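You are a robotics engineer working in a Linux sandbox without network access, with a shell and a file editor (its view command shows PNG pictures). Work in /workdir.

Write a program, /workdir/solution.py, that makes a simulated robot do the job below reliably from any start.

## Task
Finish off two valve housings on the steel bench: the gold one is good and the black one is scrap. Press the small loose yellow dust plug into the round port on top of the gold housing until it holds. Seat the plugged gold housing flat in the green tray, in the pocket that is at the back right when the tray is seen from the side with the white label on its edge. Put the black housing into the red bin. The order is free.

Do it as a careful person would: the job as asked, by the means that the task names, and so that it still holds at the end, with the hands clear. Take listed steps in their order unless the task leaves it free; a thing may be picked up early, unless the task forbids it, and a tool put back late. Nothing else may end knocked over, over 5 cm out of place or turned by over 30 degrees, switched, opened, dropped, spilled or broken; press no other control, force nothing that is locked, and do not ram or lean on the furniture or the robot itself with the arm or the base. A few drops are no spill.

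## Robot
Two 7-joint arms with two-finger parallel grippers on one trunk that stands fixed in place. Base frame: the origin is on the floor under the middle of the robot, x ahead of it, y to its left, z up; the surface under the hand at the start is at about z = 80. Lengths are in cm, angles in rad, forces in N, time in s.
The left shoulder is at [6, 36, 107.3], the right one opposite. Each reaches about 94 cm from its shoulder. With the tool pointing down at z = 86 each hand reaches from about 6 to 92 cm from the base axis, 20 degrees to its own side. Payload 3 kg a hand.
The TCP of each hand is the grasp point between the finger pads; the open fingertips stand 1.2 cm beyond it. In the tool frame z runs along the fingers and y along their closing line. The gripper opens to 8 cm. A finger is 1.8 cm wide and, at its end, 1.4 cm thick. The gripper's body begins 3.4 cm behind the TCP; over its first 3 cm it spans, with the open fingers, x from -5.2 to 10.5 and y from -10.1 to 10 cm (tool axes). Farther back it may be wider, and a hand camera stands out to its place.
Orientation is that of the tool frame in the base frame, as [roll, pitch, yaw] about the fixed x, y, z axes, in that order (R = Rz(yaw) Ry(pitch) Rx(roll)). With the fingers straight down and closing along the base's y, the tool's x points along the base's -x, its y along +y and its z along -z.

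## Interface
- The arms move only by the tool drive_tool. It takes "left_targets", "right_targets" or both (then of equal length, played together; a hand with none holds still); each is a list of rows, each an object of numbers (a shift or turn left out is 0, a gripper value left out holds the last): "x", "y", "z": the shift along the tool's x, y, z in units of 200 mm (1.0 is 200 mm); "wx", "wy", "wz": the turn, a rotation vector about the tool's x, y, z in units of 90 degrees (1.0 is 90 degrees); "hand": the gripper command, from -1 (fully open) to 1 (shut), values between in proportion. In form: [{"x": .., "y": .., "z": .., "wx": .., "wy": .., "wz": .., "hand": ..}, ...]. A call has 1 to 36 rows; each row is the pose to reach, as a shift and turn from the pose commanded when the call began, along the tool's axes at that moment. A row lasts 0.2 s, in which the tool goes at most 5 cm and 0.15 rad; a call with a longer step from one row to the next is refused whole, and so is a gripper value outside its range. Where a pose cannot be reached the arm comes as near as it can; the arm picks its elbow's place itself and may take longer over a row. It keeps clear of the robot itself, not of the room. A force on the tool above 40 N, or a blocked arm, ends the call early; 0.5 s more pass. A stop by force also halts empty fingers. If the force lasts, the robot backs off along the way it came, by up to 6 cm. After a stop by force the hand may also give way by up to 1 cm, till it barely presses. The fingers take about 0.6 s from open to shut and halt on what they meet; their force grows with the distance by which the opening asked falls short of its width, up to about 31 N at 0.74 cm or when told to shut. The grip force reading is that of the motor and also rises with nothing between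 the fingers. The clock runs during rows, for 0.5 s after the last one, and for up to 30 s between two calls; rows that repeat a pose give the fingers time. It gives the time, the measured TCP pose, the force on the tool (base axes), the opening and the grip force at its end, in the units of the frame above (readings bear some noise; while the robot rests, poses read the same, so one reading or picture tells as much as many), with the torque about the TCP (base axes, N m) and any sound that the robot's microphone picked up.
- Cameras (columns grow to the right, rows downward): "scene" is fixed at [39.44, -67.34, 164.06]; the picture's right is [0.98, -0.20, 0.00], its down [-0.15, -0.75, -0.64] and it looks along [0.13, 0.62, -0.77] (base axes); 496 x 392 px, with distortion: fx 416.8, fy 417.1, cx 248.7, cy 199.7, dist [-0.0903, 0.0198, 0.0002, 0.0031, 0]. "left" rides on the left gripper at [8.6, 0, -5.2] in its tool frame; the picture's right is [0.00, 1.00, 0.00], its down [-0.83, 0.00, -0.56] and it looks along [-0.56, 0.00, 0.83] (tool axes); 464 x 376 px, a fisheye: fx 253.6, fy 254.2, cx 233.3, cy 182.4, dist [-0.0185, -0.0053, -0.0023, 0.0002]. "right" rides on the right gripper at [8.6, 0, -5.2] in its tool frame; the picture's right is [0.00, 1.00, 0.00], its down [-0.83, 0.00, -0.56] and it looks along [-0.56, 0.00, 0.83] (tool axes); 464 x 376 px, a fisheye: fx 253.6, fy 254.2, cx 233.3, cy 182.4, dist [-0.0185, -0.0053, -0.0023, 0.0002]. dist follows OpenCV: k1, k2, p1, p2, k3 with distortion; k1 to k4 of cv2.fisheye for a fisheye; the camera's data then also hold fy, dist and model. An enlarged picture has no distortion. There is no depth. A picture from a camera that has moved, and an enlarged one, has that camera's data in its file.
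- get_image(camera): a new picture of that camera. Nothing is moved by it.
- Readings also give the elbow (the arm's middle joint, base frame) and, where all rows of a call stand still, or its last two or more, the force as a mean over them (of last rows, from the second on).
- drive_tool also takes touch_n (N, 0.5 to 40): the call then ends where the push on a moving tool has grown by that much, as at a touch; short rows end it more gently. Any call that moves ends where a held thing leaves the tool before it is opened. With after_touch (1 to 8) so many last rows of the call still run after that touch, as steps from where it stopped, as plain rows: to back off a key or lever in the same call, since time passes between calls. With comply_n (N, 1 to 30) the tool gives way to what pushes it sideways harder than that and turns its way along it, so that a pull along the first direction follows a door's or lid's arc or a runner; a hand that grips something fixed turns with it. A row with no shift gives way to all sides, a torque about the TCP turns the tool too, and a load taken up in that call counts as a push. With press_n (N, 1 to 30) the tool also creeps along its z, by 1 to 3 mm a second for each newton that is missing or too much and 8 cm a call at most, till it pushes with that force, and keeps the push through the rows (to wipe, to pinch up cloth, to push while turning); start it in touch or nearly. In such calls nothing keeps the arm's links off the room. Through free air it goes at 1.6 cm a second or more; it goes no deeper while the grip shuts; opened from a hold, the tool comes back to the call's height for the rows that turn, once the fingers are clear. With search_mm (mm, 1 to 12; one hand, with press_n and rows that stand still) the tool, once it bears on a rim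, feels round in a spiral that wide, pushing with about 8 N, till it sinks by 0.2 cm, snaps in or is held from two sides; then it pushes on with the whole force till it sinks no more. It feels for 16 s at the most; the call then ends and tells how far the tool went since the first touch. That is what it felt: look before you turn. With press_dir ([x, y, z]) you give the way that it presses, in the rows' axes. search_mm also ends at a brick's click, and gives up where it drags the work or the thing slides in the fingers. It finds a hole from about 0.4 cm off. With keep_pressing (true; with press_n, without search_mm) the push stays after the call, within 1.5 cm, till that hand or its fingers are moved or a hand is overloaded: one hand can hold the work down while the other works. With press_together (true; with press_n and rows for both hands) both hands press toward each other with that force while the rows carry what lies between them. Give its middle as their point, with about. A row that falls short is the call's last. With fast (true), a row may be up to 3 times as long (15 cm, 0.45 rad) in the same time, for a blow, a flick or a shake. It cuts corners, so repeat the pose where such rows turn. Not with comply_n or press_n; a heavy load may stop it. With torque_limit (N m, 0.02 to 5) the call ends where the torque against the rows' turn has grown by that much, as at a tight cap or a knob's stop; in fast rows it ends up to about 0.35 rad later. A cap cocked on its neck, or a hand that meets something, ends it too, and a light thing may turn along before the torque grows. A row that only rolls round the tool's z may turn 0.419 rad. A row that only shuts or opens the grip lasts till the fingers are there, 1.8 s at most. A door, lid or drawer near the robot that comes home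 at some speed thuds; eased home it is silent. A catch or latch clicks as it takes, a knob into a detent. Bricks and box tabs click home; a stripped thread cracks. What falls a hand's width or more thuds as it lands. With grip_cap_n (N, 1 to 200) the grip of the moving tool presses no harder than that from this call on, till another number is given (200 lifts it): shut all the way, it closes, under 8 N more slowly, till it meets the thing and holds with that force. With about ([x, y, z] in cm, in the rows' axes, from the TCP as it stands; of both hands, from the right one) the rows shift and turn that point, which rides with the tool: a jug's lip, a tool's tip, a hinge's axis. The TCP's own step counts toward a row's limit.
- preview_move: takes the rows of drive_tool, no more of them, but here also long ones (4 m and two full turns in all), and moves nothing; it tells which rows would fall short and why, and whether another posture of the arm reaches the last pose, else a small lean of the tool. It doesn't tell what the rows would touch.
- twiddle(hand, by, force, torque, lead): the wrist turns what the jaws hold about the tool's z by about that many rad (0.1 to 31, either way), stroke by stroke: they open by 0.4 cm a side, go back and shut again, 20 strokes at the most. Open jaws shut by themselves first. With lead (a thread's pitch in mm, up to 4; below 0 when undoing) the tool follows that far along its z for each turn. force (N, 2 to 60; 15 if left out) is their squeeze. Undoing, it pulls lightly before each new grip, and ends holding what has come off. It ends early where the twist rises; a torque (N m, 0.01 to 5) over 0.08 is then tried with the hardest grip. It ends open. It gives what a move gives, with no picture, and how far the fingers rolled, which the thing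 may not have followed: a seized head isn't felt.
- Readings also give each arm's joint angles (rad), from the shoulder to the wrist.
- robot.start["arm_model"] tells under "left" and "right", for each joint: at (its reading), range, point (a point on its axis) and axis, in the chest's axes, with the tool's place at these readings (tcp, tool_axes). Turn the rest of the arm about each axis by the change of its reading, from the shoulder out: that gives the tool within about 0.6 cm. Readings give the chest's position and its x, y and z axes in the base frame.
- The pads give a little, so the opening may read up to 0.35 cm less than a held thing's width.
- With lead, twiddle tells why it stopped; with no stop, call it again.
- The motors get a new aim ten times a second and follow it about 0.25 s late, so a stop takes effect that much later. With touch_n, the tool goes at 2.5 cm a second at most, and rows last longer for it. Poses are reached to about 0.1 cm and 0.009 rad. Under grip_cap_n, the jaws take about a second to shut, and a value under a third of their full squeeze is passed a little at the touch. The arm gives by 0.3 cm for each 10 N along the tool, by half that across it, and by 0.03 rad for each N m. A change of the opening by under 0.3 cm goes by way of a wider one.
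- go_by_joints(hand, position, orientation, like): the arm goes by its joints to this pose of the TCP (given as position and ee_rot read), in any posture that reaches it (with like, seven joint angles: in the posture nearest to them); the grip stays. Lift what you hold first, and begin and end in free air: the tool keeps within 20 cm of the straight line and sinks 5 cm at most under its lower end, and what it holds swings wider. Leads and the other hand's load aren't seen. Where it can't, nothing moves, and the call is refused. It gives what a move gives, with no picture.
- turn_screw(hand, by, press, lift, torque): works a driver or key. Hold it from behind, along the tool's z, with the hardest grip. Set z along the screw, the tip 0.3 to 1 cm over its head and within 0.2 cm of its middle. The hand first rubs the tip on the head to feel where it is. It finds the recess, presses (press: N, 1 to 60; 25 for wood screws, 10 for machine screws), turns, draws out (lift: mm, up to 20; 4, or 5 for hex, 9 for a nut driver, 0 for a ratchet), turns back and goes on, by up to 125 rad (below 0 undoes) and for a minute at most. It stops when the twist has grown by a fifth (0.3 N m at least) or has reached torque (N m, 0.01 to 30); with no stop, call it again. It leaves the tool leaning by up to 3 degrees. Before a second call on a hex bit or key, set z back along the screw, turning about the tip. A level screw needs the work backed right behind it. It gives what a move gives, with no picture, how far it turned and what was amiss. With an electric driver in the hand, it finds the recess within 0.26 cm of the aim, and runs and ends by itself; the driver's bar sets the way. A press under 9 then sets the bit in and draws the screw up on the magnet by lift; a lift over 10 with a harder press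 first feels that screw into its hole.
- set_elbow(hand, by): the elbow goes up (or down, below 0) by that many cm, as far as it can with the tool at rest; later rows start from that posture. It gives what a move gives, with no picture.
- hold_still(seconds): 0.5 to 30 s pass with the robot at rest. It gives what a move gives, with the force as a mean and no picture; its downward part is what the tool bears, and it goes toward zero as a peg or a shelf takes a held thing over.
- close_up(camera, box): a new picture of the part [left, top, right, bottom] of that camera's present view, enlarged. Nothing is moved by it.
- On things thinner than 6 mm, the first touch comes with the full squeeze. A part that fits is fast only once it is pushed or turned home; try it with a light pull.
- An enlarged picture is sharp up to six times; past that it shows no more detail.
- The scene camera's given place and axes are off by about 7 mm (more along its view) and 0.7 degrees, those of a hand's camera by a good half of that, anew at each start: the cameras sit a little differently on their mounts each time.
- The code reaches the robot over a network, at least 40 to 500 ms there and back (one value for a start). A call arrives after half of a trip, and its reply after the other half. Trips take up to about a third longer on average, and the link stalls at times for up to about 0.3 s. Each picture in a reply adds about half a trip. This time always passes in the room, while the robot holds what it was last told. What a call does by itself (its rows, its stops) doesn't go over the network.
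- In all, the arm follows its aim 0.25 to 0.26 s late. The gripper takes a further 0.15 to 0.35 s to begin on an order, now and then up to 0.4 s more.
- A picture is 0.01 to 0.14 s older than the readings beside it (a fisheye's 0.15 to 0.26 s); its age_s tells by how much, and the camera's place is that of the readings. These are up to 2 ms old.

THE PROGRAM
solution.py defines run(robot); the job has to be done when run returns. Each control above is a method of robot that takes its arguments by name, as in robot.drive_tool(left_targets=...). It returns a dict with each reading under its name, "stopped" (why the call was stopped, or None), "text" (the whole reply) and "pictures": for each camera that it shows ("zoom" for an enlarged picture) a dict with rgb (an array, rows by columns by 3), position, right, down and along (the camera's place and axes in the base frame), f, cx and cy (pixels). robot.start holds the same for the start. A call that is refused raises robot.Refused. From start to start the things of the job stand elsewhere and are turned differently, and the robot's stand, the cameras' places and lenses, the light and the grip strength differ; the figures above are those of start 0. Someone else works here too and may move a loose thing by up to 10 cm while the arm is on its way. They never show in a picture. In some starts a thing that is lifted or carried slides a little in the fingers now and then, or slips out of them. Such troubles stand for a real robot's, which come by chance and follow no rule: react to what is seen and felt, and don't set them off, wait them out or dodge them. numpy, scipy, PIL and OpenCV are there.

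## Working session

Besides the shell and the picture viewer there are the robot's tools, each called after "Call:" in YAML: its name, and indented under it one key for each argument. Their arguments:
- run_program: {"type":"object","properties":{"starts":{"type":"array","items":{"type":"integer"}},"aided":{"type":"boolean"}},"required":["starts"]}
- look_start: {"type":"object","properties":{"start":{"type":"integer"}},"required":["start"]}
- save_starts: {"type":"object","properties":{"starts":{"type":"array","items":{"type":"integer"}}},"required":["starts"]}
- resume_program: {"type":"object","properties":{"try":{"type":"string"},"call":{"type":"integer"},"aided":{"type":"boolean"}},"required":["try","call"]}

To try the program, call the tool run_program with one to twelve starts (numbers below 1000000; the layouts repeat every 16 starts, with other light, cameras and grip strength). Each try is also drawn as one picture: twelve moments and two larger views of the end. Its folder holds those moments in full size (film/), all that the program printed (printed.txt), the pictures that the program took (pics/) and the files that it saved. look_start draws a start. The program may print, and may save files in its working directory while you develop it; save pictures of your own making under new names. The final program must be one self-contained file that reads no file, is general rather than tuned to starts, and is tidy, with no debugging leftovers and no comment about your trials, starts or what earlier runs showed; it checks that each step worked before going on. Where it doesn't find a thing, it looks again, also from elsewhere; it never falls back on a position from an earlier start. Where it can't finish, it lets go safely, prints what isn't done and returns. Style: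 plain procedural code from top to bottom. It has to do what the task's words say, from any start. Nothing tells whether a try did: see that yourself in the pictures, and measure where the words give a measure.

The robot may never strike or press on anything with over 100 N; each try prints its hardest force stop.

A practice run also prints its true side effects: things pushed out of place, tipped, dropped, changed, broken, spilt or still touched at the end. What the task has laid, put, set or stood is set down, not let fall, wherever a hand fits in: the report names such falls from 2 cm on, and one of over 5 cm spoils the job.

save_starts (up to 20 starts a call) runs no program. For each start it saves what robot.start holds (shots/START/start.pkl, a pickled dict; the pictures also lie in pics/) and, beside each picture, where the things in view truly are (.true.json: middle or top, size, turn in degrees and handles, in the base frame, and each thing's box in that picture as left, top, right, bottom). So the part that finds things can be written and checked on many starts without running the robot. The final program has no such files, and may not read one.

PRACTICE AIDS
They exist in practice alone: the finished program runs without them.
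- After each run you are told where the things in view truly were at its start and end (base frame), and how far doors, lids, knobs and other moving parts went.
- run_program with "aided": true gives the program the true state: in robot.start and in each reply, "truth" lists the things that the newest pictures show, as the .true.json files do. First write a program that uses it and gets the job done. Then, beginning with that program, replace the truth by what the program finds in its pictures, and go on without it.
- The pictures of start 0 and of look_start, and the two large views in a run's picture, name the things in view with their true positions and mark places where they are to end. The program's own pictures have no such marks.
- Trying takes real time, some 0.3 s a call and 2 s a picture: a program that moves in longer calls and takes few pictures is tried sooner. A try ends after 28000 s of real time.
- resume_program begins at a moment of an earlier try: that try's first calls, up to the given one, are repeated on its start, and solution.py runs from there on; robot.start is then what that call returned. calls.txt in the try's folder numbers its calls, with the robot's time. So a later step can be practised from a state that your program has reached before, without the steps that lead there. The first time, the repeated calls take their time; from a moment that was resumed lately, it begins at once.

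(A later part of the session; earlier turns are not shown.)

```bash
        wrist = flange + 8.8 * unit(back - axis * (back @ axis))
        span, line = norm(wrist - shoulder), unit(wrist - shoulder)
        along = (32.7 ** 2 - 39.3 ** 2 + span ** 2) / (2 * span)
        elbow = shoulder + along * line + np.sqrt(max(32.7 ** 2 - along ** 2, 0)) * unit((0, 0, 1) - line * line[2])
    return shoulder, elbow, wrist


def strain(hand, pose):
    """0 for an easy pose, growing toward the arm's stretch and the wrist's stops; infinite out of reach."""
    shoulder, elbow, wrist = arm_joints(hand, pose)
    x, y, _ = apply(inv(pose), wrist)
    roll = abs((np.degrees(np.arctan2(y, x)) + 45 * SIDE[hand] + 180) % 360 - 180)
    bend = np.degrees(np.arccos(unit(wrist - elbow) @ pose[:3, 2]))
    stretch = norm(wrist - shoulder)
    if stretch > 70.8 or roll > 157 or not 12 < bend < 140:
        return np.inf
    return max(0, stretch - 67) / 2 + max(0, roll - 120) / 20 + max(0, 30 - bend, bend - 120) / 10


def headroom(hand, pose, tips, ground):
    """For each margin, how far the arm could sink from this pose; tips are the fingers' and their load's points."""
    _, elbow, wrist = arm_joints(hand, pose)
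    body = np.vstack([apply(pose, HAND_SKIN)] + [ARM_SLICE + wrist + back * unit(elbow - wrist) for back in (0, 7, 14)])
    return np.minimum(above(ground, body) - MARGINS, above(ground, apply(pose, tips)))


def awkwardness(hand, pose, tips, ground, least=0.05):
    """Cost of working at this pose; infinite where it is out of reach or has under the least headroom."""
    cost = max(strain(hand, pose), strain(hand, lifted(pose, 4)))
    if cost == np.inf:
        return cost
    tight, fair, wide = headroom(hand, pose, tips, ground)
    return np.inf if tight < least else cost + max(0, -fair) + 0.3 * max(0, -wide)


def best(options):
    """The cheapest of these (cost, value) pairs."""
    return min(options, key=lambda option: option[0], default=(np.inf, None))


def cheapest(options, failure):
    cost, value = best(options)
    if cost == np.inf:
        raise RuntimeError(failure)
    return value


# ---------------------------------------------------------------- moving

def call(control, **arguments):
    reply = getattr(state["robot"], control)(**arguments)
    state["readings"].update(reply)
    return reply


def tool(hand):
    readings = state["readings"]
    return frame(readings[hand + "_position"], Rotation.from_euler("xyz", readings[hand + "_ee_rot"]).as_matrix())


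def width(hand):
    return state["readings"][hand + "_gripper_width"]


def middle_yaw(hand, position):
    """The yaw at which the wrist is halfway between its stops."""
    return np.degrees(np.arctan2(position[1] - 36 * SIDE[hand], position[0] - 6)) - 45 * SIDE[hand]


def coordinates(hand, pose):
    """Position, yaw, tilt and roll; the yaw is counted so that the wrist never has to pass its stop."""
    yaw, tilt, roll = Rotation.from_matrix((turn("y", 180) @ pose)[:3, :3]).as_euler("ZYX", degrees=True)
    middle = middle_yaw(hand, pose[:3, 3])
    return np.r_[pose[:3, 3], middle + (-yaw - middle + 180) % 360 - 180, tilt, roll]


def turning(hand, start, goal):
    return norm((coordinates(hand, goal) - coordinates(hand, start))[3:])


def steps(hand, goals, step, angle):
    """Evenly spaced poses from where the hand is told to be, straight from goal to goal."""
    way = np.array([coordinates(hand, pose) for pose in (state["aim"][hand], *goals)])
    change = np.diff(way, axis=0)
    lengths = np.maximum(norm(change[:, :3], axis=1) / step, np.abs(change[:, 3:]).sum(axis=1) / angle)
    marks = np.r_[0, np.cumsum(lengths + 1e-9)]
    places = np.linspace(0, marks[-1], int(marks[-1]) + 2)[1:]
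    return [hand_pose(c[:3], *c[3:]) for c in np.column_stack([np.interp(places, marks, column) for column in way.T])]


def check_hold(hand):
    held = state["held"][hand]
    if held and width(hand) < 0.3:
        state["held"][hand] = None
        state["last seen"][held["name"]] = np.r_[tool(hand)[:2, 3], state["bench"] + 1]
        raise RuntimeError(f"the {held['name']} slipped out of the fingers")


def drive(hand, poses, **options):
    """Plays the poses as rows and comes to rest; gives the reason if the arm was stopped on the way.

    Rows count from the commanded pose, which is kept as the aim and corrected by the readings.
    """
    poses = list(poses) + [poses[-1]] * 2
    while poses:
        count = len(poses) if len(poses) <= 23 else 20
        rows = []
        for pose in poses[:count]:
            step = inv(state["aim"][hand]) @ pose
            values = np.r_[step[:3, 3] / 20, Rotation.from_matrix(step[:3, :3]).as_rotvec() / (np.pi / 2)]
            rows.append(dict(zip(("x", "y", "z", "wx", "wy", "wz"), values.tolist())))
        stopped = call("drive_tool", **{hand + "_targets": rows}, **options)["stopped"]
        aim, poses = poses[count - 1], poses[count:]
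        miss = tool(hand)[:3, 3] - aim[:3, 3]
        if not stopped and (norm(miss) > 1.0 or turning(hand, tool(hand), aim) > 3):
            stopped = "it is not where it was sent"
        state["aim"][hand] = tool(hand) if stopped else shift(*(0.2 * miss)) @ aim
        check_hold(hand)
        if stopped:
            return stopped
    return None


def move(hand, *goals):
    """Goes straight from goal to goal, more slowly with a load, and checks that it got there."""
    stopped = drive(hand, steps(hand, goals, *((2.0, 6.5) if state["held"][hand] else (4.0, 7.5))))
    if stopped:
        raise RuntimeError(f"the {hand} hand did not get to its goal ({stopped})")


def settle(hand, goal, tolerance=0.12):
    """Goes to the goal and corrects the small error that a move leaves."""
    move(hand, goal)
    for _ in range(4):
        miss = tool(hand)[:3, 3] - goal[:3, 3]
        if norm(miss * (1, 1, 0.6)) < tolerance:
            return
        state["aim"][hand] = shift(*(0.5 * miss)) @ state["aim"][hand]
        move(hand, goal)


def feel(hand, goal, step=0.45):
    """Goes slowly to the goal and stops at a touch; tells whether there was one."""
    return drive(hand, steps(hand, [goal], step, 3.0), touch_n=4) is not None


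def rise(hand, height):
    """Goes straight up by this much, drawing back toward the shoulder where the arm is too short for it."""
    start = tool(hand)
    back = unit((arm_joints(hand, start)[0] - start[:3, 3]) * (1, 1, 0))
    goals = [shift(*(distance * back)) @ lifted(start, height) for distance in range(6)]
    move(hand, next((goal for goal in goals if strain(hand, goal) < np.inf), goals[0]))


def tip_points(hand):
    """Points on a hand's fingers and their load, in its tool frame."""
    held = state["held"][hand]
    load = [apply(held["pose"], box_skin(shape(held["name"])))] if held else []
    return np.vstack([box_skin(fingers(width(hand)))] + load)


def travel(hand, goal):
    """Goes to the goal, no higher than it takes to keep the hand and its load clear of everything."""
    ground, tips, start = terrain(), tip_points(hand), state["aim"][hand]
    nearer = [hand_pose((50, 20 * SIDE[hand], 100), coordinates(hand, pose)[3]) for pose in (start, goal)]
    for way in ([goal], [nearer[0], goal], [nearer[1], goal], nearer + [goal]):
        poses = [start] + steps(hand, way, 1.5, 5.0)
        rooms = np.array([headroom(hand, pose, tips, ground)[-1] for pose in poses])
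        wanted = min([2.0] + [room for room in rooms[[0, -1]] if room > 0.8])
        apart = np.abs(np.arange(len(poses))[:, None] - np.arange(len(poses)))
        lifts = np.maximum(wanted - rooms - 2.0 * np.maximum(apart - 1, 0), 0).max(axis=1)
        lifts = np.minimum(np.maximum.accumulate(lifts), np.maximum.accumulate(lifts[::-1])[::-1])
        poses = [lifted(pose, lift) for pose, lift in zip(poses, lifts)]
        if all(strain(hand, pose) < np.inf for pose in poses[2:]):
            break
    else:
        raise RuntimeError(f"the {hand} hand has no free way")
    if lifts[-1] < 2.5:
        return move(hand, *poses, goal)
    move(hand, *poses)
    if feel(hand, goal):
        raise RuntimeError(f"the {hand} hand met something on its way down")


def set_opening(hand, opening):
    call("drive_tool", **{hand + "_targets": [{"hand": 1 - opening / 4}] * 2})


def park(hand):
    if norm(tool(hand)[:3, 3] - PARKED[hand][:3, 3]) > 3:
        travel(hand, PARKED[hand])


# ---------------------------------------------------------------- pictures

def make_view(hand, picture):
    """A picture with its colour cast removed and its camera's and tool's poses."""
    left, _, right = np.linalg.svd(np.column_stack([picture["right"], picture["down"], picture["along"]]))
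    given = frame(picture["position"], left @ right)
    return dict(picture, hand=hand, given=given, tool=tool(hand), opening=width(hand), tints={},
                rgb=picture["rgb"].astype(np.float32) / state["white"][hand])


def camera(view, mount=None):
    return view["given"] @ twist(state["mount"][view["hand"]] if mount is None else mount)


def eye(view):
    return camera(view)[:3, 3]


def project(view, points, mount=None):
    pose = camera(view, mount)
    local = (np.asarray(points, float) - pose[:3, 3]) @ pose[:3, :3]
    if view.get("model") == "fisheye":
        radius = np.hypot(local[..., 0], local[..., 1]) + 1e-9
        angle = np.minimum(np.arctan2(radius, local[..., 2]), 1.5)
        scale = angle * np.polyval(np.r_[view["dist"][::-1], 1], angle ** 2) / radius
    else:
        scale = 1 / np.maximum(local[..., 2], 0.5)
    return local[..., :2] * scale[..., None] * (view["f"], view.get("fy", view["f"])) + (view["cx"], view["cy"])


def sample(image, pixels, outside=0.0):
    return map_coordinates(image, [pixels[..., 1], pixels[..., 0]], order=1, cval=outside)


def colours_at(view, points):
    pixels = project(view, points)
    return np.column_stack([sample(view["rgb"][..., channel], pixels) for channel in range(3)])


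def tint(view, colour):
    """Per pixel: about 1 for that colour and 0 for bare steel; 'black' is a colourless darkness on a log scale."""
    if colour not in view["tints"]:
        rgb = cv2.GaussianBlur(view["rgb"], (0, 0), 0.8)
        red, green, blue = np.moveaxis(rgb, -1, 0)
        level = rgb.max(axis=-1) + 20
        view["tints"][colour] = {
            "yellow": (np.minimum(red, green) - blue) / level / 0.45,
            "green": (green - np.maximum(red, blue)) / level / 0.3,
            "red": (red - np.maximum(green, blue)) / level / 0.5,
            "black": np.log(275 / level) / 0.9 * (1.2 - 1.5 * np.clip(np.ptp(rgb, axis=-1) / level, 0.13, 0.5)),
        }[colour]
    return view["tints"][colour]


def wide_view(hand):
    return make_view(hand, state["robot"].get_image(camera=hand)["pictures"][hand])


def close_view(hand, points, margin=0.8):
    """An enlarged picture of these points and a margin (cm) round them."""
    lens = state["lens"][hand]
    lens = dict(lens, given=tool(hand) @ inv(lens["tool"]) @ lens["given"])
    rows, columns = lens["rgb"].shape[:2]
    pixels = project(lens, points)
    margin *= lens["f"] / norm(np.mean(points, axis=0) - eye(lens))
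    half = int(np.clip(np.ptp(pixels, axis=0).max() / 2 + margin, 39, rows / 2 - 1))
    u, v = np.clip((pixels.min(axis=0) + pixels.max(axis=0)) / 2, half, (columns - 1 - half, rows - 1 - half))
    box = [int(u) - half, int(v) - half, int(u) + half, int(v) + half]
    return make_view(hand, state["robot"].close_up(camera=hand, box=box)["pictures"]["zoom"])


def confusing(view, name):
    """The parts that a thing can't be told from in this view: the hand, its load, and things of a like colour."""
    solids = placed(view["tool"], [PALM] + fingers(view["opening"]))
    held = state["held"][view["hand"]]
    if held and held["name"] != name:
        solids += placed(view["tool"] @ held["pose"], shape(held["name"]))
    if name in (GOLD, "plug"):
        other = "plug" if name == GOLD else GOLD
        solids += tray_contents()[1] + (placed(state["known"][other], shape(other)) if other in state["known"] else [])
    return solids


def hidden(view, points, name=None):
    """Which points can't be made out: off the picture, behind something, or against something confusing."""
    rows, columns = view["rgb"].shape[:2]
    pixels = project(view, points)
    return ((pixels < 5).any(axis=1) | (pixels > (columns - 6, rows - 6)).any(axis=1)
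            | crossed(confusing(view, name), eye(view), points, margin=0.08)
            | crossed(obstacles(name), eye(view), points, 0.985))


# ---------------------------------------------------------------- fitting a shape's outline to pictures

def outline(view, parts, pose):
    """Points along the outline of these convex parts (in their frame) and its outward normals in the picture."""
    filled = np.zeros(view["rgb"].shape[:2], np.uint8)
    points, normals = [], []
    for part in parts:
        pixels = np.clip(project(view, apply(pose, part)), -3000, 3000)
        order = cv2.convexHull(pixels.astype(np.float32), returnPoints=False)[:, 0]
        cv2.fillConvexPoly(filled, np.round(pixels[order] * 16).astype(np.int32), 1, shift=4)
        order = np.r_[order, order[0]]
        sides = np.diff(pixels[order], axis=0)
        lengths = norm(sides, axis=1) + 1e-9
        marks = np.r_[0, np.cumsum(lengths)]
        places = np.linspace(0, marks[-1], int(np.clip(marks[-1] / 5, 24, 250)) + 2)[1:-1]
        side = np.searchsorted(marks, places) - 1
        share = ((places - marks[side]) / lengths[side])[:, None]
        points.append(part[order[side]] * (1 - share) + part[order[side + 1]] * share)
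        normals.append(sides[side, ::-1] * (1, -1) / lengths[side, None])
    points, normals = np.vstack(points), np.vstack(normals)
    outer = sample(filled, np.round(project(view, apply(pose, points)) + 2 * normals)) == 0
    return points[outer], normals[outer]


def find_edges(view, name, pose, reach):
    """Looks across the outline, this far (cm) to either side, for the place where the thing's colour ends."""
    points, normals = outline(view, shape(name), pose)
    seen = ~hidden(view, apply(pose, points), name)
    points, normals = points[seen], normals[seen]
    scale = view["f"] / norm(pose[:3, 3] - eye(view))
    span = int(np.clip(reach * scale, 3, 70))
    marks = np.arange(-span - 3, span + 4)
    pixels = project(view, apply(pose, points))
    lines = np.clip(pixels[:, None] + marks[:, None] * normals[:, None], 0, np.array(view["rgb"].shape[1::-1]) - 1)
    profile = sample(tint(view, THINGS[name]["colour"]), lines)
    drop = profile[:, :-4] - profile[:, 4:]
    index = 1 + np.argmax(drop[:, 1:-1] * (1 - 0.3 * np.abs(marks[3:-3]) / span), axis=1)
    before, peak, after = (drop[np.arange(len(index)), index + k] for k in (-1, 0, 1))
    offsets = marks[index + 2] + np.clip(0.5 * (before - after) / np.minimum(before - 2 * peak + after, -1e-6), -1, 1)
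    return dict(view=view, points=points, normals=normals, pixels=pixels + offsets[:, None] * normals,
                offsets=offsets, clear=peak > 0.2, span=span, scale=scale, share=seen.sum() / max(len(seen), 1))


def agreement(name, pose, views, least_seen=0.3):
    """The share of the visible outline that has an edge on it, in the worst of the views."""
    slack = THINGS[name]["slack"] * min(2, np.sqrt(len(views)))
    edges = [find_edges(view, name, pose, 2.5 * slack) for view in views]
    return min(np.mean(e["clear"] & (np.abs(e["offsets"]) < max(1.2, slack * e["scale"])))
               if e["share"] > least_seen else 0.0 for e in edges)


def fit(name, pose, views, freedom, reach, axes=np.eye(3), mount_too=False, least_seen=0.3):
    """Moves a pose, and the camera's mount if asked, until the outline lies on the edges; gives it with its score."""
    hand, slack = views[0]["hand"], THINGS[name]["slack"]
    pivot = frame(pose[:3, 3], axes)
    local = inv(pivot) @ pose
    count = 12 if mount_too else 6
    stiffness = 1 / np.r_[freedom, MOUNT_SPREAD][:count] ** 2
    values = np.r_[np.zeros(6), state["mount"][hand]]

    def misses(trial):
        moved = pivot @ twist(trial) @ local
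        return np.concatenate([((project(e["view"], apply(moved, e["points"]), trial[6:]) - e["pixels"])
                                * e["normals"]).sum(axis=1) for e in edges])

    for distance in np.geomspace(max(reach, 2 * slack), 1.5 * slack, 7):
        edges = [find_edges(view, name, pose, distance) for view in views]
        weights = np.concatenate([e["clear"] * 60 / max(len(e["clear"]), 60) for e in edges])
        widths = np.concatenate([np.full(len(e["clear"]), max(1.0, e["span"] / 4)) for e in edges])
        base = misses(values)
        slopes = np.column_stack([(misses(values + 1e-4 * np.eye(12)[k]) - base) / 1e-4 for k in range(count)])
        change = np.zeros(count)
        for softness in (4, 2, 1, 1):
            trust = weights / (1 + ((base + slopes @ change) / (softness * widths)) ** 2)
            change = -np.linalg.solve(slopes.T @ (slopes * trust[:, None]) + np.diag(stiffness),
                                      slopes.T @ (trust * base) + stiffness * values[:count])
        values[:count] += change
        pose = pivot @ twist(values) @ local
        state["mount"][hand] = values[6:].copy()
    return pose, agreement(name, pose, views, least_seen)


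def best_fit(name, guesses, views):
    """Fits a thing as it rests in each guess, and the best of these at any height and lean if none will do."""
    reach = THINGS[name]["reach"]
    fits = sorted((fit(name, guess, views, RESTING, reach) for guess in guesses), key=lambda result: -result[1])
    if fits[0][1] > 0.85 or name in ("tray", "bin"):
        return fits[0]
    loose = max((fit(name, pose, views, LOOSE, reach) for pose, _ in fits[:8]), key=lambda result: result[1])
    return loose if loose[1] > fits[0][1] + 0.12 else fits[0]


# ---------------------------------------------------------------- finding things

def rest_height(name, rest=FLAT):
    return state["bench"] - corners(name, rest)[:, 2].min()


def blobs(view, name):
    """Middles of the patches that have the thing's colour and size, as if they lay on the bench."""
    colour, points = THINGS[name]["colour"], map_points(rest_height(name))
    image = sample(tint(view, colour), project(view, points), 3.0 * (colour == "black")).reshape(MAP_CELLS)
    if colour == "black":
        image = cv2.morphologyEx(image, cv2.MORPH_CLOSE, disc(1.4))
        image = cv2.morphologyEx(image, cv2.MORPH_TOPHAT, disc(6.0))
    mask = (image > 0.45).astype(np.uint8)
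    mask[mask > 0] = ~crossed(confusing(view, name), eye(view), points[mask.ravel() > 0], margin=0.15)
    if name != "plug":
        mask = cv2.morphologyEx(mask, cv2.MORPH_CLOSE, disc(1.8 if name == GOLD else 0.8))
    mask = cv2.morphologyEx(mask, cv2.MORPH_OPEN, disc(0.6 if name == "plug" else 1.4))
    _, _, stats, middles = cv2.connectedComponentsWithStats(mask)
    low, high = THINGS[name]["area"]
    return [np.r_[MAP_CORNER + MAP_CELL * middle[::-1], points[0, 2]]
            for middle, area in zip(middles[1:], stats[1:, cv2.CC_STAT_AREA] * MAP_CELL ** 2) if low < area < high]


def guesses_at(name, middle, view):
    """Each way the thing can rest on the sight line through this point, on the bench or on what stands there."""
    def on_sight_line(height):
        return eye(view) + (middle - eye(view)) * (height - eye(view)[2]) / (middle[2] - eye(view)[2])

    support = terrain(name)[tuple(cells(on_sight_line(middle[2] + 2)))][0] - state["bench"]
    levels = [0, support] if 0.3 < support < 2.5 and "size" in THINGS[name] else [0]
    rests = PLUGGED_RESTS if shape(name) is PLUGGED_HOUSING else THINGS[name]["rests"]
    return [frame(on_sight_line(level + rest_height(name, rest))) @ turn("z", yaw) @ rest
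            for level in levels for rest, yaws in rests for yaw in yaws]


def spot(hand, name):
    """Looks for a thing from where the hand is; notes its rough pose and gives the picture of it, or None."""
    extent = grid(*[(-1, 1)] * 3) * np.abs(np.vstack(shape(name))).max(axis=0)[[0, 0, 2]]
    near = state["last seen"].get(name, (52, 0, 80))
    found, least = None, 0.6
    for middle in sorted(blobs(wide_view(hand), name), key=lambda point: norm(point - near))[:6]:
        view = close_view(hand, middle + extent * ((1.6, 1.6, 1) if name == "bin" else 1), 1.5)
        middle = min(blobs(view, name) or [middle], key=lambda point: norm(point - middle))
        pose, score = best_fit(name, guesses_at(name, middle, view), [view])
        if name == "tray" and score > least:
            pose = orient_tray(pose, view)
        if score > least and pose is not None:
            found, least, state["known"][name] = view, score, pose
        if least > 0.85:
            break
    return found


def facing(view, pose, point, normal):
    """Cosine between a face's normal and the way from it to the camera."""
    return unit(eye(view) - apply(pose, point)) @ pose[:3, :3] @ normal


def label_evidence(view, pose):
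    """1 if the tray's -y edge shows the label, -1 if it shows none, 0 if it can't be seen."""
    middle, beside = (apply(pose, grid(xs, [-7.2], np.linspace(-0.35, 0.35, 4)))
                      for xs in (np.linspace(-2.3, 2.3, 20), [-8, -6.5, -5, 5, 6.5, 8]))
    if facing(view, pose, (0, -7.2, 0), (0, -1, 0)) < 0.2 or hidden(view, middle, "tray").mean() > 0.3:
        return 0
    green_middle, green_beside = (np.median(sample(tint(view, "green"), project(view, points)))
                                  for points in (middle, beside))
    return 0 if green_beside < 0.35 else 1 if green_middle < 0.5 * green_beside else -1


def orient_tray(pose, view):
    """Turns the tray's pose by its label and, the first time, notes which pockets are filled. None if it can't."""
    poses = [pose, pose @ turn("z", 180)]
    first, second = (label_evidence(view, option) for option in poses)
    if first == second:
        return None
    pose = poses[int(second > first)]
    if not state["filled"]:
        plain = np.median(colours_at(view, apply(pose, grid(np.linspace(-8, 8, 17), [-0.5, 0.5], [0.8]))), axis=0)
        inside = grid(np.linspace(-2.5, 2.5, 11), np.linspace(-1, 1, 7), [1.5])
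        odd = [norm(colours_at(view, apply(pose, inside + (*pocket, 0))) - plain, axis=1) for pocket in POCKETS]
        state["filled"] = [pocket for pocket, off in zip(POCKETS[1:], odd[1:]) if np.median(off) > 0.35 * norm(plain)]
    return pose


def marking_contrast(view, pose):
    """How much whiter the top face is where the code is printed than on the port's side; 0 if it faces away."""
    if facing(view, pose, (0, 0, 1.05), (0, 0, 1)) < 0.25:
        return 0.0
    printed, plain = (sample(tint(view, "yellow"), project(view, apply(pose, MARKING * signs)))
                      for signs in ((1, 1, 1), (-1, -1, 1)))
    return plain.mean() - printed.mean() - 0.08


def orient_housing(pose, views):
    """Settles by the printed code and the plug where the port is, which the outline of a box leaves open."""
    return max([pose] + [pose @ turn(axis, 180) for axis in "xyz"], key=lambda option: (
        sum(marking_contrast(view, option) for view in views) + agreement(GOLD, option, views)))


def view_pose(hand, place, yaw, tilt, distance, aim=(0, 0), skip=None):
    """A free pose, near this yaw and tilt, with a clear sight of a place."""
    lens = state["lens"][hand]
    mount = inv(lens["tool"]) @ lens["given"]
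    sight = mount[:3, :3] @ unit(np.r_[aim, 1.0])
    ground, whole, tips, options = terrain(skip), terrain(), tip_points(hand), []
    for more_yaw, more_tilt, back in itertools.product((0, 20, -20, 45, -45), (0, 14, 28, 42), (0, 5, 10, 15)):
        goal = hand_pose(place, yaw + more_yaw, tilt + more_tilt) @ frame(-mount[:3, 3] - (distance + back) * sight)
        lines = np.linspace(place + grid([-2, 0, 2], [-2, 0, 2], [2]), (goal @ mount)[:3, 3], 40)
        unseen = np.mean([above(ground, line)[0] < 0 for line in np.swapaxes(lines, 0, 1)])
        cost = awkwardness(hand, goal, tips, whole, least=3.0)
        options.append((cost + abs(more_yaw) / 40 + more_tilt / 20 + back / 7 + 10 * unseen, goal))
    return cheapest(options, "there is no free place from which to look")


def views_round(name):
    """Goes round a thing and gives an enlarged picture of it from each side."""
    hand = THINGS[name]["hand"]
    for offset, tilt, distance, aim in VIEWS_ROUND:
        place = state["known"][name][:3, 3]
        travel(hand, view_pose(hand, place, middle_yaw(hand, place) + SIDE[hand] * offset, tilt, distance, aim, name))
        yield close_view(hand, corners(name, state["known"][name]), 1.8)


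def calibrate(name, first):
    """Measures how a hand's camera sits on its mount, and the bench's height, from views round a housing."""
    hand, views = THINGS[name]["hand"], [first]
    for view in views_round(name):
        pose, before = state["known"][name], state["mount"][hand]
        if fit(name, pose, [view], np.r_[5, 5, 1.0, RESTING[3:]], 1.4)[1] < 0.6:
            continue
        pose, score = fit(name, pose, views + [view], np.r_[5, 5, 0.5, RESTING[3:]], 1.4, mount_too=True)
        if score < 0.6:
            state["mount"][hand] = before
            continue
        state["known"][name] = pose
        views.append(view)
        if len(views) == 5:
            state["bench"] = corners(name, pose)[:, 2].min()
            state["calibrated"].add(hand)
            return views
    state["mount"][hand] = np.zeros(6)
    return None


def measure(name, first):
    """Fits a spotted thing to its first picture and one from another side; gives both, or None if none agree."""
    for view in itertools.islice(views_round(name), 4):
        pose, score = best_fit(name, [state["known"][name]], [first, view])
        if score < 0.8:
            pose, score = best_fit(name, [pose] + guesses_at(name, state["known"][name][:3, 3], first), [first, view])
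        if score > 0.68:
            state["known"][name] = pose
            return [first, view]
    return None


def lookouts(name):
    """The poses from which to look for a thing: over the whole bench, then round the place where it was last."""
    hand = THINGS[name]["hand"]
    yield from LOOKOUTS[hand]
    if name in state["last seen"]:
        place = state["last seen"][name]
        for offset in (120, 40, -40, -120):
            yield view_pose(hand, place, middle_yaw(hand, place) + SIDE[hand] * offset, -20, 20)
    yield LOOKOUTS[hand][0]


def find(name):
    """Finds a thing afresh and measures its pose."""
    hand = THINGS[name]["hand"]
    if name in state["known"]:
        state["last seen"][name] = state["known"].pop(name)[:3, 3]
    if width(hand) < 7.5:
        set_opening(hand, 8)
    for lookout in lookouts(name):
        if norm(tool(hand)[:3, 3] - lookout[:3, 3]) > 1.5:
            travel(hand, lookout)
        first = spot(hand, name)
        if first is None:
            continue
        if name in ("tray", "bin"):
            return
        views = measure(name, first) if hand in state["calibrated"] else calibrate(name, first)
        if views:
            if name == GOLD:
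                state["known"][name] = orient_housing(state["known"][name], views)
            return
        del state["known"][name]
    raise RuntimeError(f"the {name} is nowhere to be seen")


def confirm(hand, name, reach=0.7):
    """Measures a known thing again from where the hand is; tells how far it is off, or None if it isn't there."""
    before = state["known"][name]
    pose, score = fit(name, before, [close_view(hand, corners(name, before), reach)], RESTING, reach)
    if score < 0.62:
        return None
    state["known"][name] = pose
    return norm(corners(name, pose) - corners(name, before), axis=1).max()


def map_clutter(views):
    """Heights of whatever else stands on the bench: the space that shows one and the same colour in all views."""
    levels = state["bench"] + np.arange(1, 22, 1.5)
    points = map_points(levels, 8)
    seen = np.array([~hidden(view, points) for view in views])
    rgb = np.array([colours_at(view, points) * ~crossed(obstacles(), eye(view), points)[:, None] for view in views])
    hues = seen[..., None] * (rgb - rgb.mean(axis=2, keepdims=True)) / (rgb.max(axis=2, keepdims=True) + 20)
    shared = (hues * hues.sum(axis=0)).sum(axis=2) / (norm(hues.sum(axis=0), axis=1) + 1e-9)
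    alike = (shared > 0.15) & (shared > 0.8 * norm(hues, axis=2))
    solid = (alike.sum(axis=0) >= 3) & ~(seen & ~alike).any(axis=0)
    heights = (solid.reshape(MAP_CELLS[0] // 8, -1, len(levels)) * (levels + 0.75)).max(axis=2)
    state["clutter"] = np.kron(heights, np.ones((8, 8))).astype(np.float32)


def survey(robot):
    """Takes the first look round: colour cast, the things of the job, and what else stands in the way."""
    views = []
    for hand in SIDE:
        picture = robot.start["pictures"][hand]
        steel = picture["rgb"][20:150, 80:380].reshape(-1, 3).astype(np.float32)
        steel = steel[(steel.max(axis=1) < 240) & (steel.min(axis=1) > 0.6 * steel.max(axis=1) + 10)]
        state["white"][hand] = np.median(steel / steel.mean(axis=1, keepdims=True), axis=0)
        state["lens"][hand], state["aim"][hand] = make_view(hand, picture), tool(hand)
        views.append(state["lens"][hand])
    for hand in ("right", "left"):
        move(hand, LOOKOUTS[hand][0])
    for hand in SIDE:
        views.append(wide_view(hand))
    for name in ("bin", "tray", GOLD, BLACK, "plug"):
        spot(THINGS[name]["hand"], name)
    state["sites"] = [pose[:2, 3] for pose in state["known"].values()]
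    map_clutter(views)


# ---------------------------------------------------------------- gripping and letting go

def pinch(place, yaw, tilt):
    """The tool pose whose fingertips' middle is at this place."""
    return hand_pose(place, yaw, tilt) @ shift(0, 0, -FINGERTIP)


def lying_frame(name):
    """A known thing's pose with its axes renamed so that z is the most upward one, and its size along them."""
    pose = state["known"][name]
    if name == "plug":
        pose = pose @ turn("z", np.degrees(np.arctan2(pose[2, 1], pose[2, 0])))
    up = int(np.argmax(np.abs(pose[2, :3])))
    x, z = np.eye(3)[(up + 1) % 3], np.eye(3)[up] * np.sign(pose[2, up])
    axes = np.column_stack([x, np.cross(z, x), z])
    return pose @ frame(rotation=axes), np.abs(axes.T @ THINGS[name]["size"])


def free_grips(name):
    """The grips that the hand can take on a known thing, cheapest first, as (cost, grip).

    A grip gives the thing's pose in the tool frame, its width between the fingers, and their opening before.
    """
    hand, ground, options = THINGS[name]["hand"], terrain(name), []
    base, sizes = lying_frame(name)
    for yaw in range(0, 360, 30 if sizes[0] == sizes[1] else 90):
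        length, size, height = sizes[[1, 0, 2]] if yaw % 180 == 90 else sizes
        for opening, narrow in ((min(8.0, size + 2.4), 0), (size + 1.2, 1.0)):
            tips = box_skin(fingers(opening))
            for tilt, end, deep in itertools.product(TILTS, (0, -1, 1), (0,) if name == "plug" else (0, 1)):
                depth = 1.07 + 0.45 * deep - 0.9 * abs(np.sin(np.radians(tilt)))
                place = (end * max(length / 2 - 1.1, 0.55), 0, height / 2 - depth)
                goal = base @ turn("z", yaw) @ pinch(place, 0, tilt)
                cost = awkwardness(hand, goal, tips, ground)
                if cost < np.inf:
                    cost += narrow + 0.6 * abs(end) + abs(tilt) / 20 + 0.8 * abs(deep - (abs(tilt) > 30))
                    grip = dict(name=name, pose=inv(goal) @ state["known"][name], size=size, opening=opening)
                    options.append((cost + turning(hand, tool(hand), goal) / 300, grip))
    return sorted(options, key=lambda option: option[0])


def choose_grip(name, goals):
    """The free grip that best serves one of the tool poses which goals(grip, ground) offers; None if none does."""
    hand, ground, chosen = THINGS[name]["hand"], terrain(name), (np.inf, None)
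    for cost, grip in free_grips(name):
        if cost < chosen[0]:
            further, goal = best(goals(grip, ground))
            if further < np.inf:
                further += turning(hand, state["known"][name] @ inv(grip["pose"]), goal) / 200
            chosen = best([chosen, (cost + further, grip)])
    return chosen[1] if chosen[0] < np.inf else None


def pick_up(name, goals):
    """Grips a known thing so that it can be taken to one of its goals, and lifts it; False if no grip is free."""
    hand = THINGS[name]["hand"]
    grip = choose_grip(name, goals)
    if grip is None:
        return False
    set_opening(hand, grip["opening"])
    travel(hand, lifted(state["known"][name] @ inv(grip["pose"]), 4.5))
    off = confirm(hand, name)
    if off is None or off > 1.0:
        raise RuntimeError(f"the {name} is no longer where it was seen")
    goal = state["known"][name] @ inv(grip["pose"])
    move(hand, lifted(goal, 3.5))
    if feel(hand, lifted(goal, 0.3)):
        raise RuntimeError(f"the hand met something on its way down to the {name}")
    if (confirm(hand, name, 0.4) or 0) > 0.5:
        raise RuntimeError(f"the {name} is no longer where it was seen")
    settle(hand, state["known"][name] @ inv(grip["pose"]))
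    set_opening(hand, grip["size"] + 0.7)
    set_opening(hand, 0)
    if abs(width(hand) - grip["size"]) > 0.45:
        raise RuntimeError(f"the fingers closed to {width(hand):.1f} cm, not on the {name}")
    origin = state["known"].pop(name)
    pose = inv(tool(hand)) @ origin
    pose[1, 3] = grip["pose"][1, 3]
    state["held"][hand] = dict(grip, pose=pose, origin=origin)
    state["last seen"][name] = origin[:3, 3]
    rise(hand, 2.6)
    return True


def measure_load(hand):
    """Measures where the held thing now sits between the pads."""
    held = state["held"][hand]
    view = close_view(hand, corners(held["name"], tool(hand) @ held["pose"]), 0.8)
    pose, score = fit(held["name"], view["tool"] @ held["pose"], [view], BETWEEN_PADS, 0.8,
                      axes=view["tool"][:3, :3], least_seen=0.1)
    if score < 0.55:
        raise RuntimeError(f"the {held['name']} can't be made out in the fingers")
    held["pose"] = inv(view["tool"]) @ pose


def release(hand, height=5):
    """Opens the fingers, notes where the thing was left, and lifts the hand off it."""
    held, state["held"][hand] = state["held"][hand], None
    set_opening(hand, min(8, width(hand) + 1.6))
    if held:
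        state["known"][held["name"]] = tool(hand) @ held["pose"]
    rise(hand, height)


def set_down(hand, goal):
    """Takes the held thing to this tool pose, lowers it until it touches, and lets it go."""
    travel(hand, lifted(goal, 2.5))
    feel(hand, lifted(goal, -1.0), 0.2)
    release(hand)


# ---------------------------------------------------------------- things that lie badly

def free_places(name):
    """Places on the bench between the things of the job, as (cost, place); those with room round them are cheap."""
    room = distance_transform_edt(terrain(name)[..., 1] < state["bench"] + 0.2) * MAP_CELL
    hull = cv2.convexHull(np.array(state["sites"] + [state["known"][name][:2, 3]], np.float32))
    return [(max(0, 10 - room[tuple(cells(place))]) + norm(place - state["known"][name][:3, 3]) / 15, place)
            for place in map_points(state["bench"], 8) if cv2.pointPolygonTest(hull, tuple(place[:2]), True) > 2.5]


def bench_goals(grip, ground, place):
    """Tool poses that set the held thing on the bench at this place; the more upright it is, the cheaper."""
    name, options = grip["name"], []
    hand, tips = THINGS[name]["hand"], box_skin(fingers(grip["size"] + 1.6))
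    for offset, tilt in itertools.product(range(-120, 121, 40), TILTS):
        pose = hand_pose((0, 0, 0), middle_yaw(hand, place) + offset, tilt) @ grip["pose"]
        pose[:3, 3] = 0
        pose[:3, 3] = *place[:2], rest_height(name, pose)
        goal = pose @ inv(grip["pose"])
        angle = min(lean(pose), 180 - lean(pose)) if name == BLACK else lean(pose)
        options.append((awkwardness(hand, goal, tips, ground, 0.15) + angle / 5, goal))
    return options


def drag_clear(name, place):
    """Draws a thing toward a free place with the shut fingertips on its top."""
    hand, ground, tips, options = THINGS[name]["hand"], terrain(name), box_skin(fingers(0)), []
    base, sizes = lying_frame(name)
    way = (place - base[:3, 3]) * (1, 1, 0)
    way = unit(way) * min(norm(way), 7)
    for x, y, yaw, tilt in itertools.product((0, -1, 1), (0, -1, 1), range(0, 360, 15), TILTS[::2]):
        point = apply(base, np.r_[np.maximum(sizes[:2] / 2 - 0.9, 0) * (x, y), sizes[2] / 2])
        start = pinch(point, yaw, tilt) @ shift(0.9 * np.sign(tilt), 0, 0)
        cost = max(awkwardness(hand, shift(*(share * way)) @ start, tips, ground) for share in (0, 0.5, 1))
        options.append((cost + abs(tilt) / 20 + 0.5 * (abs(x) + abs(y)), start))
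    start = cheapest(options, f"the {name} lies where the hand can't get at it")
    travel(hand, lifted(start, 4))
    set_opening(hand, 0)
    if not feel(hand, lifted(start, -0.6), 0.3):
        raise RuntimeError(f"the {name} is no longer where it was seen")
    goal = shift(*way) @ tool(hand)
    drive(hand, steps(hand, [goal], 0.5, 3.0), press_n=6, press_dir=(-goal[2, :3]).tolist())
    state["aim"][hand] = tool(hand)
    rise(hand, 5)


def put_right(name):
    """Brings a thing that lies badly to a free place on the bench, as nearly upright as one grip can."""
    hand = THINGS[name]["hand"]
    place = cheapest(free_places(name), "there is no free place on the bench")
    if pick_up(name, lambda grip, ground: bench_goals(grip, ground, place)):
        options = [(cost + turning(hand, tool(hand), goal) / 200, goal)
                   for cost, goal in bench_goals(state["held"][hand], terrain(), place)]
        set_down(hand, cheapest(options, f"there is no room to set the {name} down"))
    else:
        drag_clear(name, place)


# ---------------------------------------------------------------- the black housing

def bin_goals(grip, ground):
    """The lowest tool poses in the bin. The hand is wider than the bin, so a wall goes between it and its camera."""
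    pose, options = state["known"]["bin"], []
    load = apply(grip["pose"], box_skin(HOUSING))
    tips = np.vstack([box_skin(fingers(min(8, grip["size"] + 1.6))), load])
    for yaw, side in ((0, -1), (180, 1)):
        goal = pose @ hand_pose((side * 3.3, -2.4, BIN_RIM - 8.3), yaw, 12)
        gap = apply(goal, load)[:, 2].min() - pose[2, 3] - BIN_FLOOR
        touching = lifted(goal, max(0, -gap))
        cost = strain("right", lifted(touching, 14.5)) + 2 * max(0, gap + 0.2) + 0.5 * max(0, -gap - 1.5)
        clear = headroom("right", lifted(touching, 0.5), tips, ground)[0] > 0
        options.append((cost + strain("right", touching) if clear else np.inf, touching))
    return options


def bin_holds_housing():
    """Looks down into the bin for a dark patch that isn't red."""
    place = state["known"]["bin"][:3, 3]
    travel("right", view_pose("right", place, coordinates("right", tool("right"))[3], 34, 30, skip="bin"))
    if confirm("right", "bin", 1.5) is None:
        raise RuntimeError("the bin is no longer where it was seen")
    view = wide_view("right")
    points = apply(state["known"]["bin"], grid(np.arange(-6, 6, 0.25), np.arange(-10, 10, 0.25), [BIN_FLOOR + 1]))
    pixels = project(view, points[~hidden(view, points, "bin")])
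    dark = (sample(tint(view, "black"), pixels) > 0.8) & (sample(tint(view, "red"), pixels) < 0.6)
    return dark.sum() * 0.25 ** 2 > 4


def scrap_housing():
    """Sets the black housing down in the bin; tells whether it is there."""
    find("bin")
    if BLACK not in state["known"] and bin_holds_housing():
        return True
    find(BLACK)
    if not pick_up(BLACK, bin_goals):
        put_right(BLACK)
        return False
    for _ in range(3):
        options = [(cost + turning("right", tool("right"), goal) / 200, goal)
                   for cost, goal in bin_goals(state["held"]["right"], terrain())]
        goal = cheapest(options, "the bin is out of reach")
        in_bin = inv(state["known"]["bin"]) @ goal
        travel("right", lifted(goal, 14.5))
        off = confirm("right", "bin", 1.5)
        if off is not None and off < 1.5:
            break
        if off is None and spot("right", "bin") is None:
            raise RuntimeError("the bin is no longer where it was seen")
    else:
        raise RuntimeError("the bin does not stay where it was seen")
    goal = state["known"]["bin"] @ in_bin
    settle("right", lifted(goal, 14), 0.25)
    lowest = lifted(goal, state["known"]["bin"][2, 3] + BIN_RIM - 8.3 - goal[2, 3])
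    if not feel("right", lifted(goal, 1.5)):
        feel("right", lowest, 0.15)
    if tool("right")[2, 3] > goal[2, 3] + 4:
        rise("right", 4)
        raise RuntimeError("the hand met something on its way into the bin")
    release("right", 13)
    del state["known"][BLACK]
    return bin_holds_housing()


# ---------------------------------------------------------------- the plug

def port_goals(grip, _=None):
    """Tool poses that hold the plug home in the port; the camera should see most of the housing before the plug."""
    if "port ground" not in grip:
        grip["port ground"] = terrain("plug")
    housing, tips, options = state["known"][GOLD], box_skin(fingers(grip["size"] + 1.6)), []
    for spin in range(0, 360, 20):
        goal = housing @ PLUG_SEAT @ turn("z", spin) @ inv(grip["pose"])
        cost = awkwardness("left", goal, tips, grip["port ground"], 0.15)
        options.append((cost + 1.5 * max(0, -goal[:3, 0] @ housing[:3, 0]), goal))
    return options


def plug_holds():
    """A light pull on the plug: if it holds, the housing rises with it."""
    confirm("left", GOLD, 0.4)
    pose, start = state["known"][GOLD], tool("left")
    move("left", lifted(start, 0.7))
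    risen, score = fit(GOLD, lifted(pose, 0.35), [close_view("left", corners(GOLD, pose))],
                       (0.03, 0.03, 1, 0.05, 0.05, 0.01), 0.7, least_seen=0.1)
    holds = score > 0.5 and (risen @ PLUG_SEAT)[2, 3] - (pose @ PLUG_SEAT)[2, 3] > 0.35
    if holds:
        feel("left", lifted(start, -0.15), 0.12)
    return holds


def press_plug():
    """Presses the loose plug into the port of the gold housing; tells whether it holds."""
    if state["plugged"]:
        return True
    find(GOLD)
    if lean(state["known"][GOLD]) > 4:
        put_right(GOLD)
        return False
    find("plug")
    if not pick_up("plug", port_goals):
        beside = norm(state["known"]["plug"][:3, 3] - state["known"][GOLD][:3, 3]) < 6
        put_right(GOLD if beside and lean(state["known"]["plug"]) < 135 else "plug")
        return False
    held, forces = state["held"]["left"], [16, 22, 28]
    for _ in range(6):
        measure_load("left")
        held.pop("port ground", None)
        goal = cheapest([(cost + turning("left", tool("left"), goal) / 200, goal) for cost, goal in port_goals(held)],
                        "there is no room to press the plug in")
        home = inv(state["known"][GOLD]) @ goal @ held["pose"]
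        travel("left", lifted(goal, PLUG_STEM + 2.8))
        off = confirm("left", GOLD)
        if off is None:
            raise RuntimeError("the gold housing is no longer where it was seen")
        if off > 1.0:
            continue
        measure_load("left")
        goal = state["known"][GOLD] @ home @ inv(held["pose"])
        move("left", lifted(goal, PLUG_STEM + 1.2))
        settle("left", lifted(goal, PLUG_STEM + 0.3), 0.08)
        reply = call("drive_tool", left_targets=[{}] * 5, press_n=forces[0], search_mm=3,
                     press_dir=(-goal[2, :3]).tolist())
        state["aim"]["left"] = tool("left")
        state["plugged"] = "snap" in reply["text"]
        check_hold("left")
        state["plugged"] = plug_holds()
        if state["plugged"]:
            release("left")
            del state["known"]["plug"]
            return True
        rise("left", 2.5)
        forces = forces[1:] or forces
    raise RuntimeError("the plug does not hold in the port")


# ---------------------------------------------------------------- the gold housing

def pocket_goals(grip, ground, least=0.1):
    """The two tool poses that seat the housing in its pocket."""
    tips = box_skin(fingers(min(8, grip["size"] + 1.6)))
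    goals = [state["known"]["tray"] @ SEAT @ turn("z", yaw) @ inv(grip["pose"]) for yaw in (0, 180)]
    return [(awkwardness("left", goal, tips, ground, least), goal) for goal in goals]


def is_seated():
    local = inv(state["known"]["tray"] @ SEAT) @ state["known"][GOLD]
    return (np.abs(local[:3, 3]) < (0.6, 0.6, 0.3)).all() and lean(local) < 4.5 and abs(local[0, 0]) > 0.98


def seat_housing():
    """Seats the plugged gold housing in the back right pocket of the tray; tells whether it sits there."""
    find("tray")
    find(GOLD)
    if is_seated():
        return True
    if not pick_up(GOLD, pocket_goals):
        put_right(GOLD)
        return False
    held = state["held"]["left"]
    for _ in range(4):
        measure_load("left")
        goal = cheapest([(cost + turning("left", tool("left"), goal) / 200, goal)
                         for cost, goal in pocket_goals(held, terrain(), -0.4)],
                        "the pocket is out of reach with this grip")
        home = inv(state["known"]["tray"]) @ goal @ held["pose"]
        travel("left", lifted(goal, 2.0))
        off = confirm("left", "tray")
        if off is None:
            raise RuntimeError("the tray is no longer where it was seen")
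        measure_load("left")
        goal = state["known"]["tray"] @ home @ inv(held["pose"])
        settle("left", lifted(goal, 1.3))
        feel("left", lifted(goal, -0.5), 0.15)
        if tool("left")[2, 3] < goal[2, 3] + 0.4:
            break
        move("left", lifted(goal, 2.0))
    else:
        raise RuntimeError("the gold housing does not go into its pocket")
    release("left")
    find(GOLD)
    return is_seated()


# ---------------------------------------------------------------- the job

def attempt(text, action, *arguments):
    """Gives what the action gives, or prints why it failed and gives None."""
    try:
        return action(*arguments)
    except (RuntimeError, state["robot"].Refused) as trouble:
        print(f"Could not {text} this time: {trouble}")
        return None


def let_go(hand):
    """After a failure: sets a held thing back where it came from, or else straight down, and lifts the hand."""
    held = state["held"][hand]
    if held:
        attempt("set the load back", set_down, hand, held["origin"] @ inv(held["pose"]))
    if state["held"][hand]:
        attempt("lower the load", feel, hand, lifted(tool(hand), state["bench"] - tool(hand)[2, 3]))
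    if state["held"][hand] or tool(hand)[2, 3] < state["bench"] + 6:
        attempt("lift the hand", release, hand)


def run(robot):
    state.update(robot=robot, readings=dict(robot.start), aim={}, white={}, lens={}, calibrated=set(),
                 held={hand: None for hand in SIDE}, mount={hand: np.zeros(6) for hand in SIDE},
                 known={}, filled=[], sites=[], plugged=False, bench=80.0, clutter=np.zeros(MAP_CELLS, np.float32))
    state["last seen"] = {}
    todo = {"put the black housing into the bin": ("right", scrap_housing),
            "press the plug into the gold housing": ("left", press_plug),
            "seat the gold housing in the tray": ("left", seat_housing)}
    attempt("look round", survey, robot)
    for tries in (7, 3):
        for text, (hand, step) in list(todo.items()):
            for _ in range(tries if step is not seat_housing or state["plugged"] else 0):
                attempt("park the other hand", park, OTHER[hand])
                if attempt(text, step):
                    del todo[text]
                    break
                let_go(hand)
    for hand in SIDE:
        attempt("park a hand", park, hand)
    print("Not done: " + "; ".join(todo) if todo else "The job is done.")
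EOF
cat > dev/hooks.py <<'EOF'


# ======== development hooks (not in the final program) ========
import pickle as _pickle, time as _time, os as _os, inspect as _inspect
_LOG=[]; _N=[0]; _SHOTS=[]; _CASES=[]
def _p(*a):
    _LOG.append('%5.0f '%state['readings'].get('time_s',0)+' '.join(str(x) for x in a))
def _l(v,n=2): return '['+' '.join('%g'%x for x in np.round(v,n)+0)+']'
def _fmt(T):
    return '%s%s'%(_l(T[:3,3]),_l(Rotation.from_matrix(T[:3,:3]).as_euler('ZYX',degrees=True),0))
def _draw(view,name,pose,text):
    im=np.clip(view['rgb'],0,255).astype(np.uint8).copy()
    pts,_=outline(view,shape(name),pose); W=apply(pose,pts); hid=hidden(view,W,name)
    for u,h in zip(project(view,W),hid):
        if abs(u).max()<2000: cv2.circle(im,(int(u[0]*16),int(u[1]*16)),14,(255,0,255) if h else (0,255,255),-1,cv2.LINE_AA,4)
    cv2.putText(im,'%d %s'%(len(_SHOTS),text),(3,22),0,0.8,(255,255,255),4); cv2.putText(im,'%d %s'%(len(_SHOTS),text),(3,22),0,0.8,(0,0,0),2)
    _SHOTS.append(cv2.resize(im,(310,310),interpolation=cv2.INTER_AREA))
def _true(name,pose):
    t=state.get('truth') or []
    key={'gold housing':'valve housing','black housing':'valve housing','plug':'dust plug','tray':'part tray','bin':'reject bin'}[name]
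    c=[x for x in t if x['name']==key and 'centre' in x]
    return min(c,key=lambda x:norm(np.array(x['centre'])-pose[:3,3])) if c else None
def _truth(name,pose):
    x=_true(name,pose)
    return 'err%s T(%s,%s)'%(_l(pose[:3,3]-x['centre'],1),x.get('yaw'),x.get('tilt')) if x else ''
_depth=[0]
_fit0,_best0,_call0=fit,best_fit,call
def _slim(v): return dict(v,rgb=np.clip(v['rgb']*state['white'][v['hand']]+.5,0,255).astype(np.uint8),tints={})
_SLIM={}
def _wrapfit(f,tag):
    def g(name,*a,**k):
        who=_inspect.stack()[1].function
        if _depth[0]==0: snap=_pickle.loads(_pickle.dumps({q:state[q] for q in ('known','held','mount','white','filled','plugged','bench')}))
        _depth[0]+=1
        try: r=f(name,*a,**k)
        finally: _depth[0]-=1
        if _depth[0]==0:
            v=a[1][-1]
            _p('#%d'%len(_SHOTS),who,name.split()[0],_fmt(r[0]),'S%.2f'%r[1],_truth(name,r[0]),('mount %s'%_l(state['mount'][v['hand']]*[1,1,1,57.3,57.3,57.3])) if k.get('mount_too') else '',('inhand '+_fmt(inv(v['tool'])@r[0])) if 'axes' in k else '')
            _CASES.append(dict(n=len(_SHOTS),who=who,tag=tag,name=name,a0=a[0],views=[_SLIM.setdefault(id(x),(x,_slim(x)))[1] for x in a[1]],rest=a[2:],k=k,state=snap,result=r,true=_true(name,r[0]),truth=state.get('truth')))
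            _draw(v,name,r[0],'%s %.2f'%(who,r[1]))
        return r
    return g
fit=_wrapfit(_fit0,'fit'); best_fit=_wrapfit(_best0,'best')
def call(control,**k):
    r=_call0(control,**k)
    h='left' if 'left_targets' in k else 'right' if 'right_targets' in k else k.get('hand','left')
    rows=k.get(h+'_targets',[])
    ex=[l for l in r['text'].split('\n') if not l.startswith(('left_','right_','chest','time_s','left joints','right joints'))]
    who=[f.function for f in _inspect.stack()[1:5] if f.function not in ('drive','move')][0]
    _p(' ',h[0],who,len(rows),_l(coordinates(h,tool(h)),1),'w',width(h),'F',_l(r.get(h+'_force'),0),'j',_l(r[h+'_joint angles'][4:],1),*['!! '+e[:260] for e in ex])
    return r
_print0=print
def _dump():
    _N[0]+=1
    _pickle.dump({k:v for k,v in state.items() if k!='robot'},open('state%d.pkl'%_N[0],'wb'))
def print(*a):
    _dump(); _p('PRINT',*a); _print0('%.0fs'%state['readings']['time_s'],*a)
class _Spy:
    def __init__(s,r): s.r=r; s.start=r.start; s.Refused=r.Refused
    def __getattr__(s,n):
        def f(**k):
            r=getattr(s.r,n)(**k)
            if r.get('truth'): state['truth']=r['truth']
            return r
        return f
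def _logged(_run0):
  def run(robot):
    t0=_time.time(); c0=_time.process_time()
    try: _run0(_Spy(robot))
    finally:
        _p('REAL %.0f CPU %.0f'%(_time.time()-t0,_time.process_time()-c0))
        open('log.txt','w').write('\n'.join(_LOG)+'\n')
        ims=list(_SHOTS)
        for k in range(0,len(ims),24):
            part=ims[k:k+24]
            while len(part)%6: part.append(np.zeros_like(ims[0]))
            cv2.imwrite('sheet%d.jpg'%(k//24),np.vstack([np.hstack(part[i:i+6]) for i in range(0,len(part),6)])[...,::-1])
        for c in _CASES:
            for v in c['views']:
                if v['rgb'].ndim==3: v['rgb']=cv2.imencode('.png',v['rgb'])[1].ravel()
        _pickle.dump(_CASES,open('cases.pkl','wb'))
  return run
run=_logged(run)
EOF
dev/build.sh; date; nproc; df -h /workdir | tail -1
```

```text
1348 solution.py
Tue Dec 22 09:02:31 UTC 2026
2
/dev/vda        252G  1.7G   80G   3% /
```

```bash
cd /workdir && wc -l dev/main.py dev/hooks.py solution.py && python3 -m pyflakes dev/main.py 2>&1 | head; ls runs | tail -3
```

```text
  1264 dev/main.py
    84 dev/hooks.py
  1348 solution.py
  2696 total
python3.13: No module named pyflakes
013_start3
013_start6
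014_start6
```

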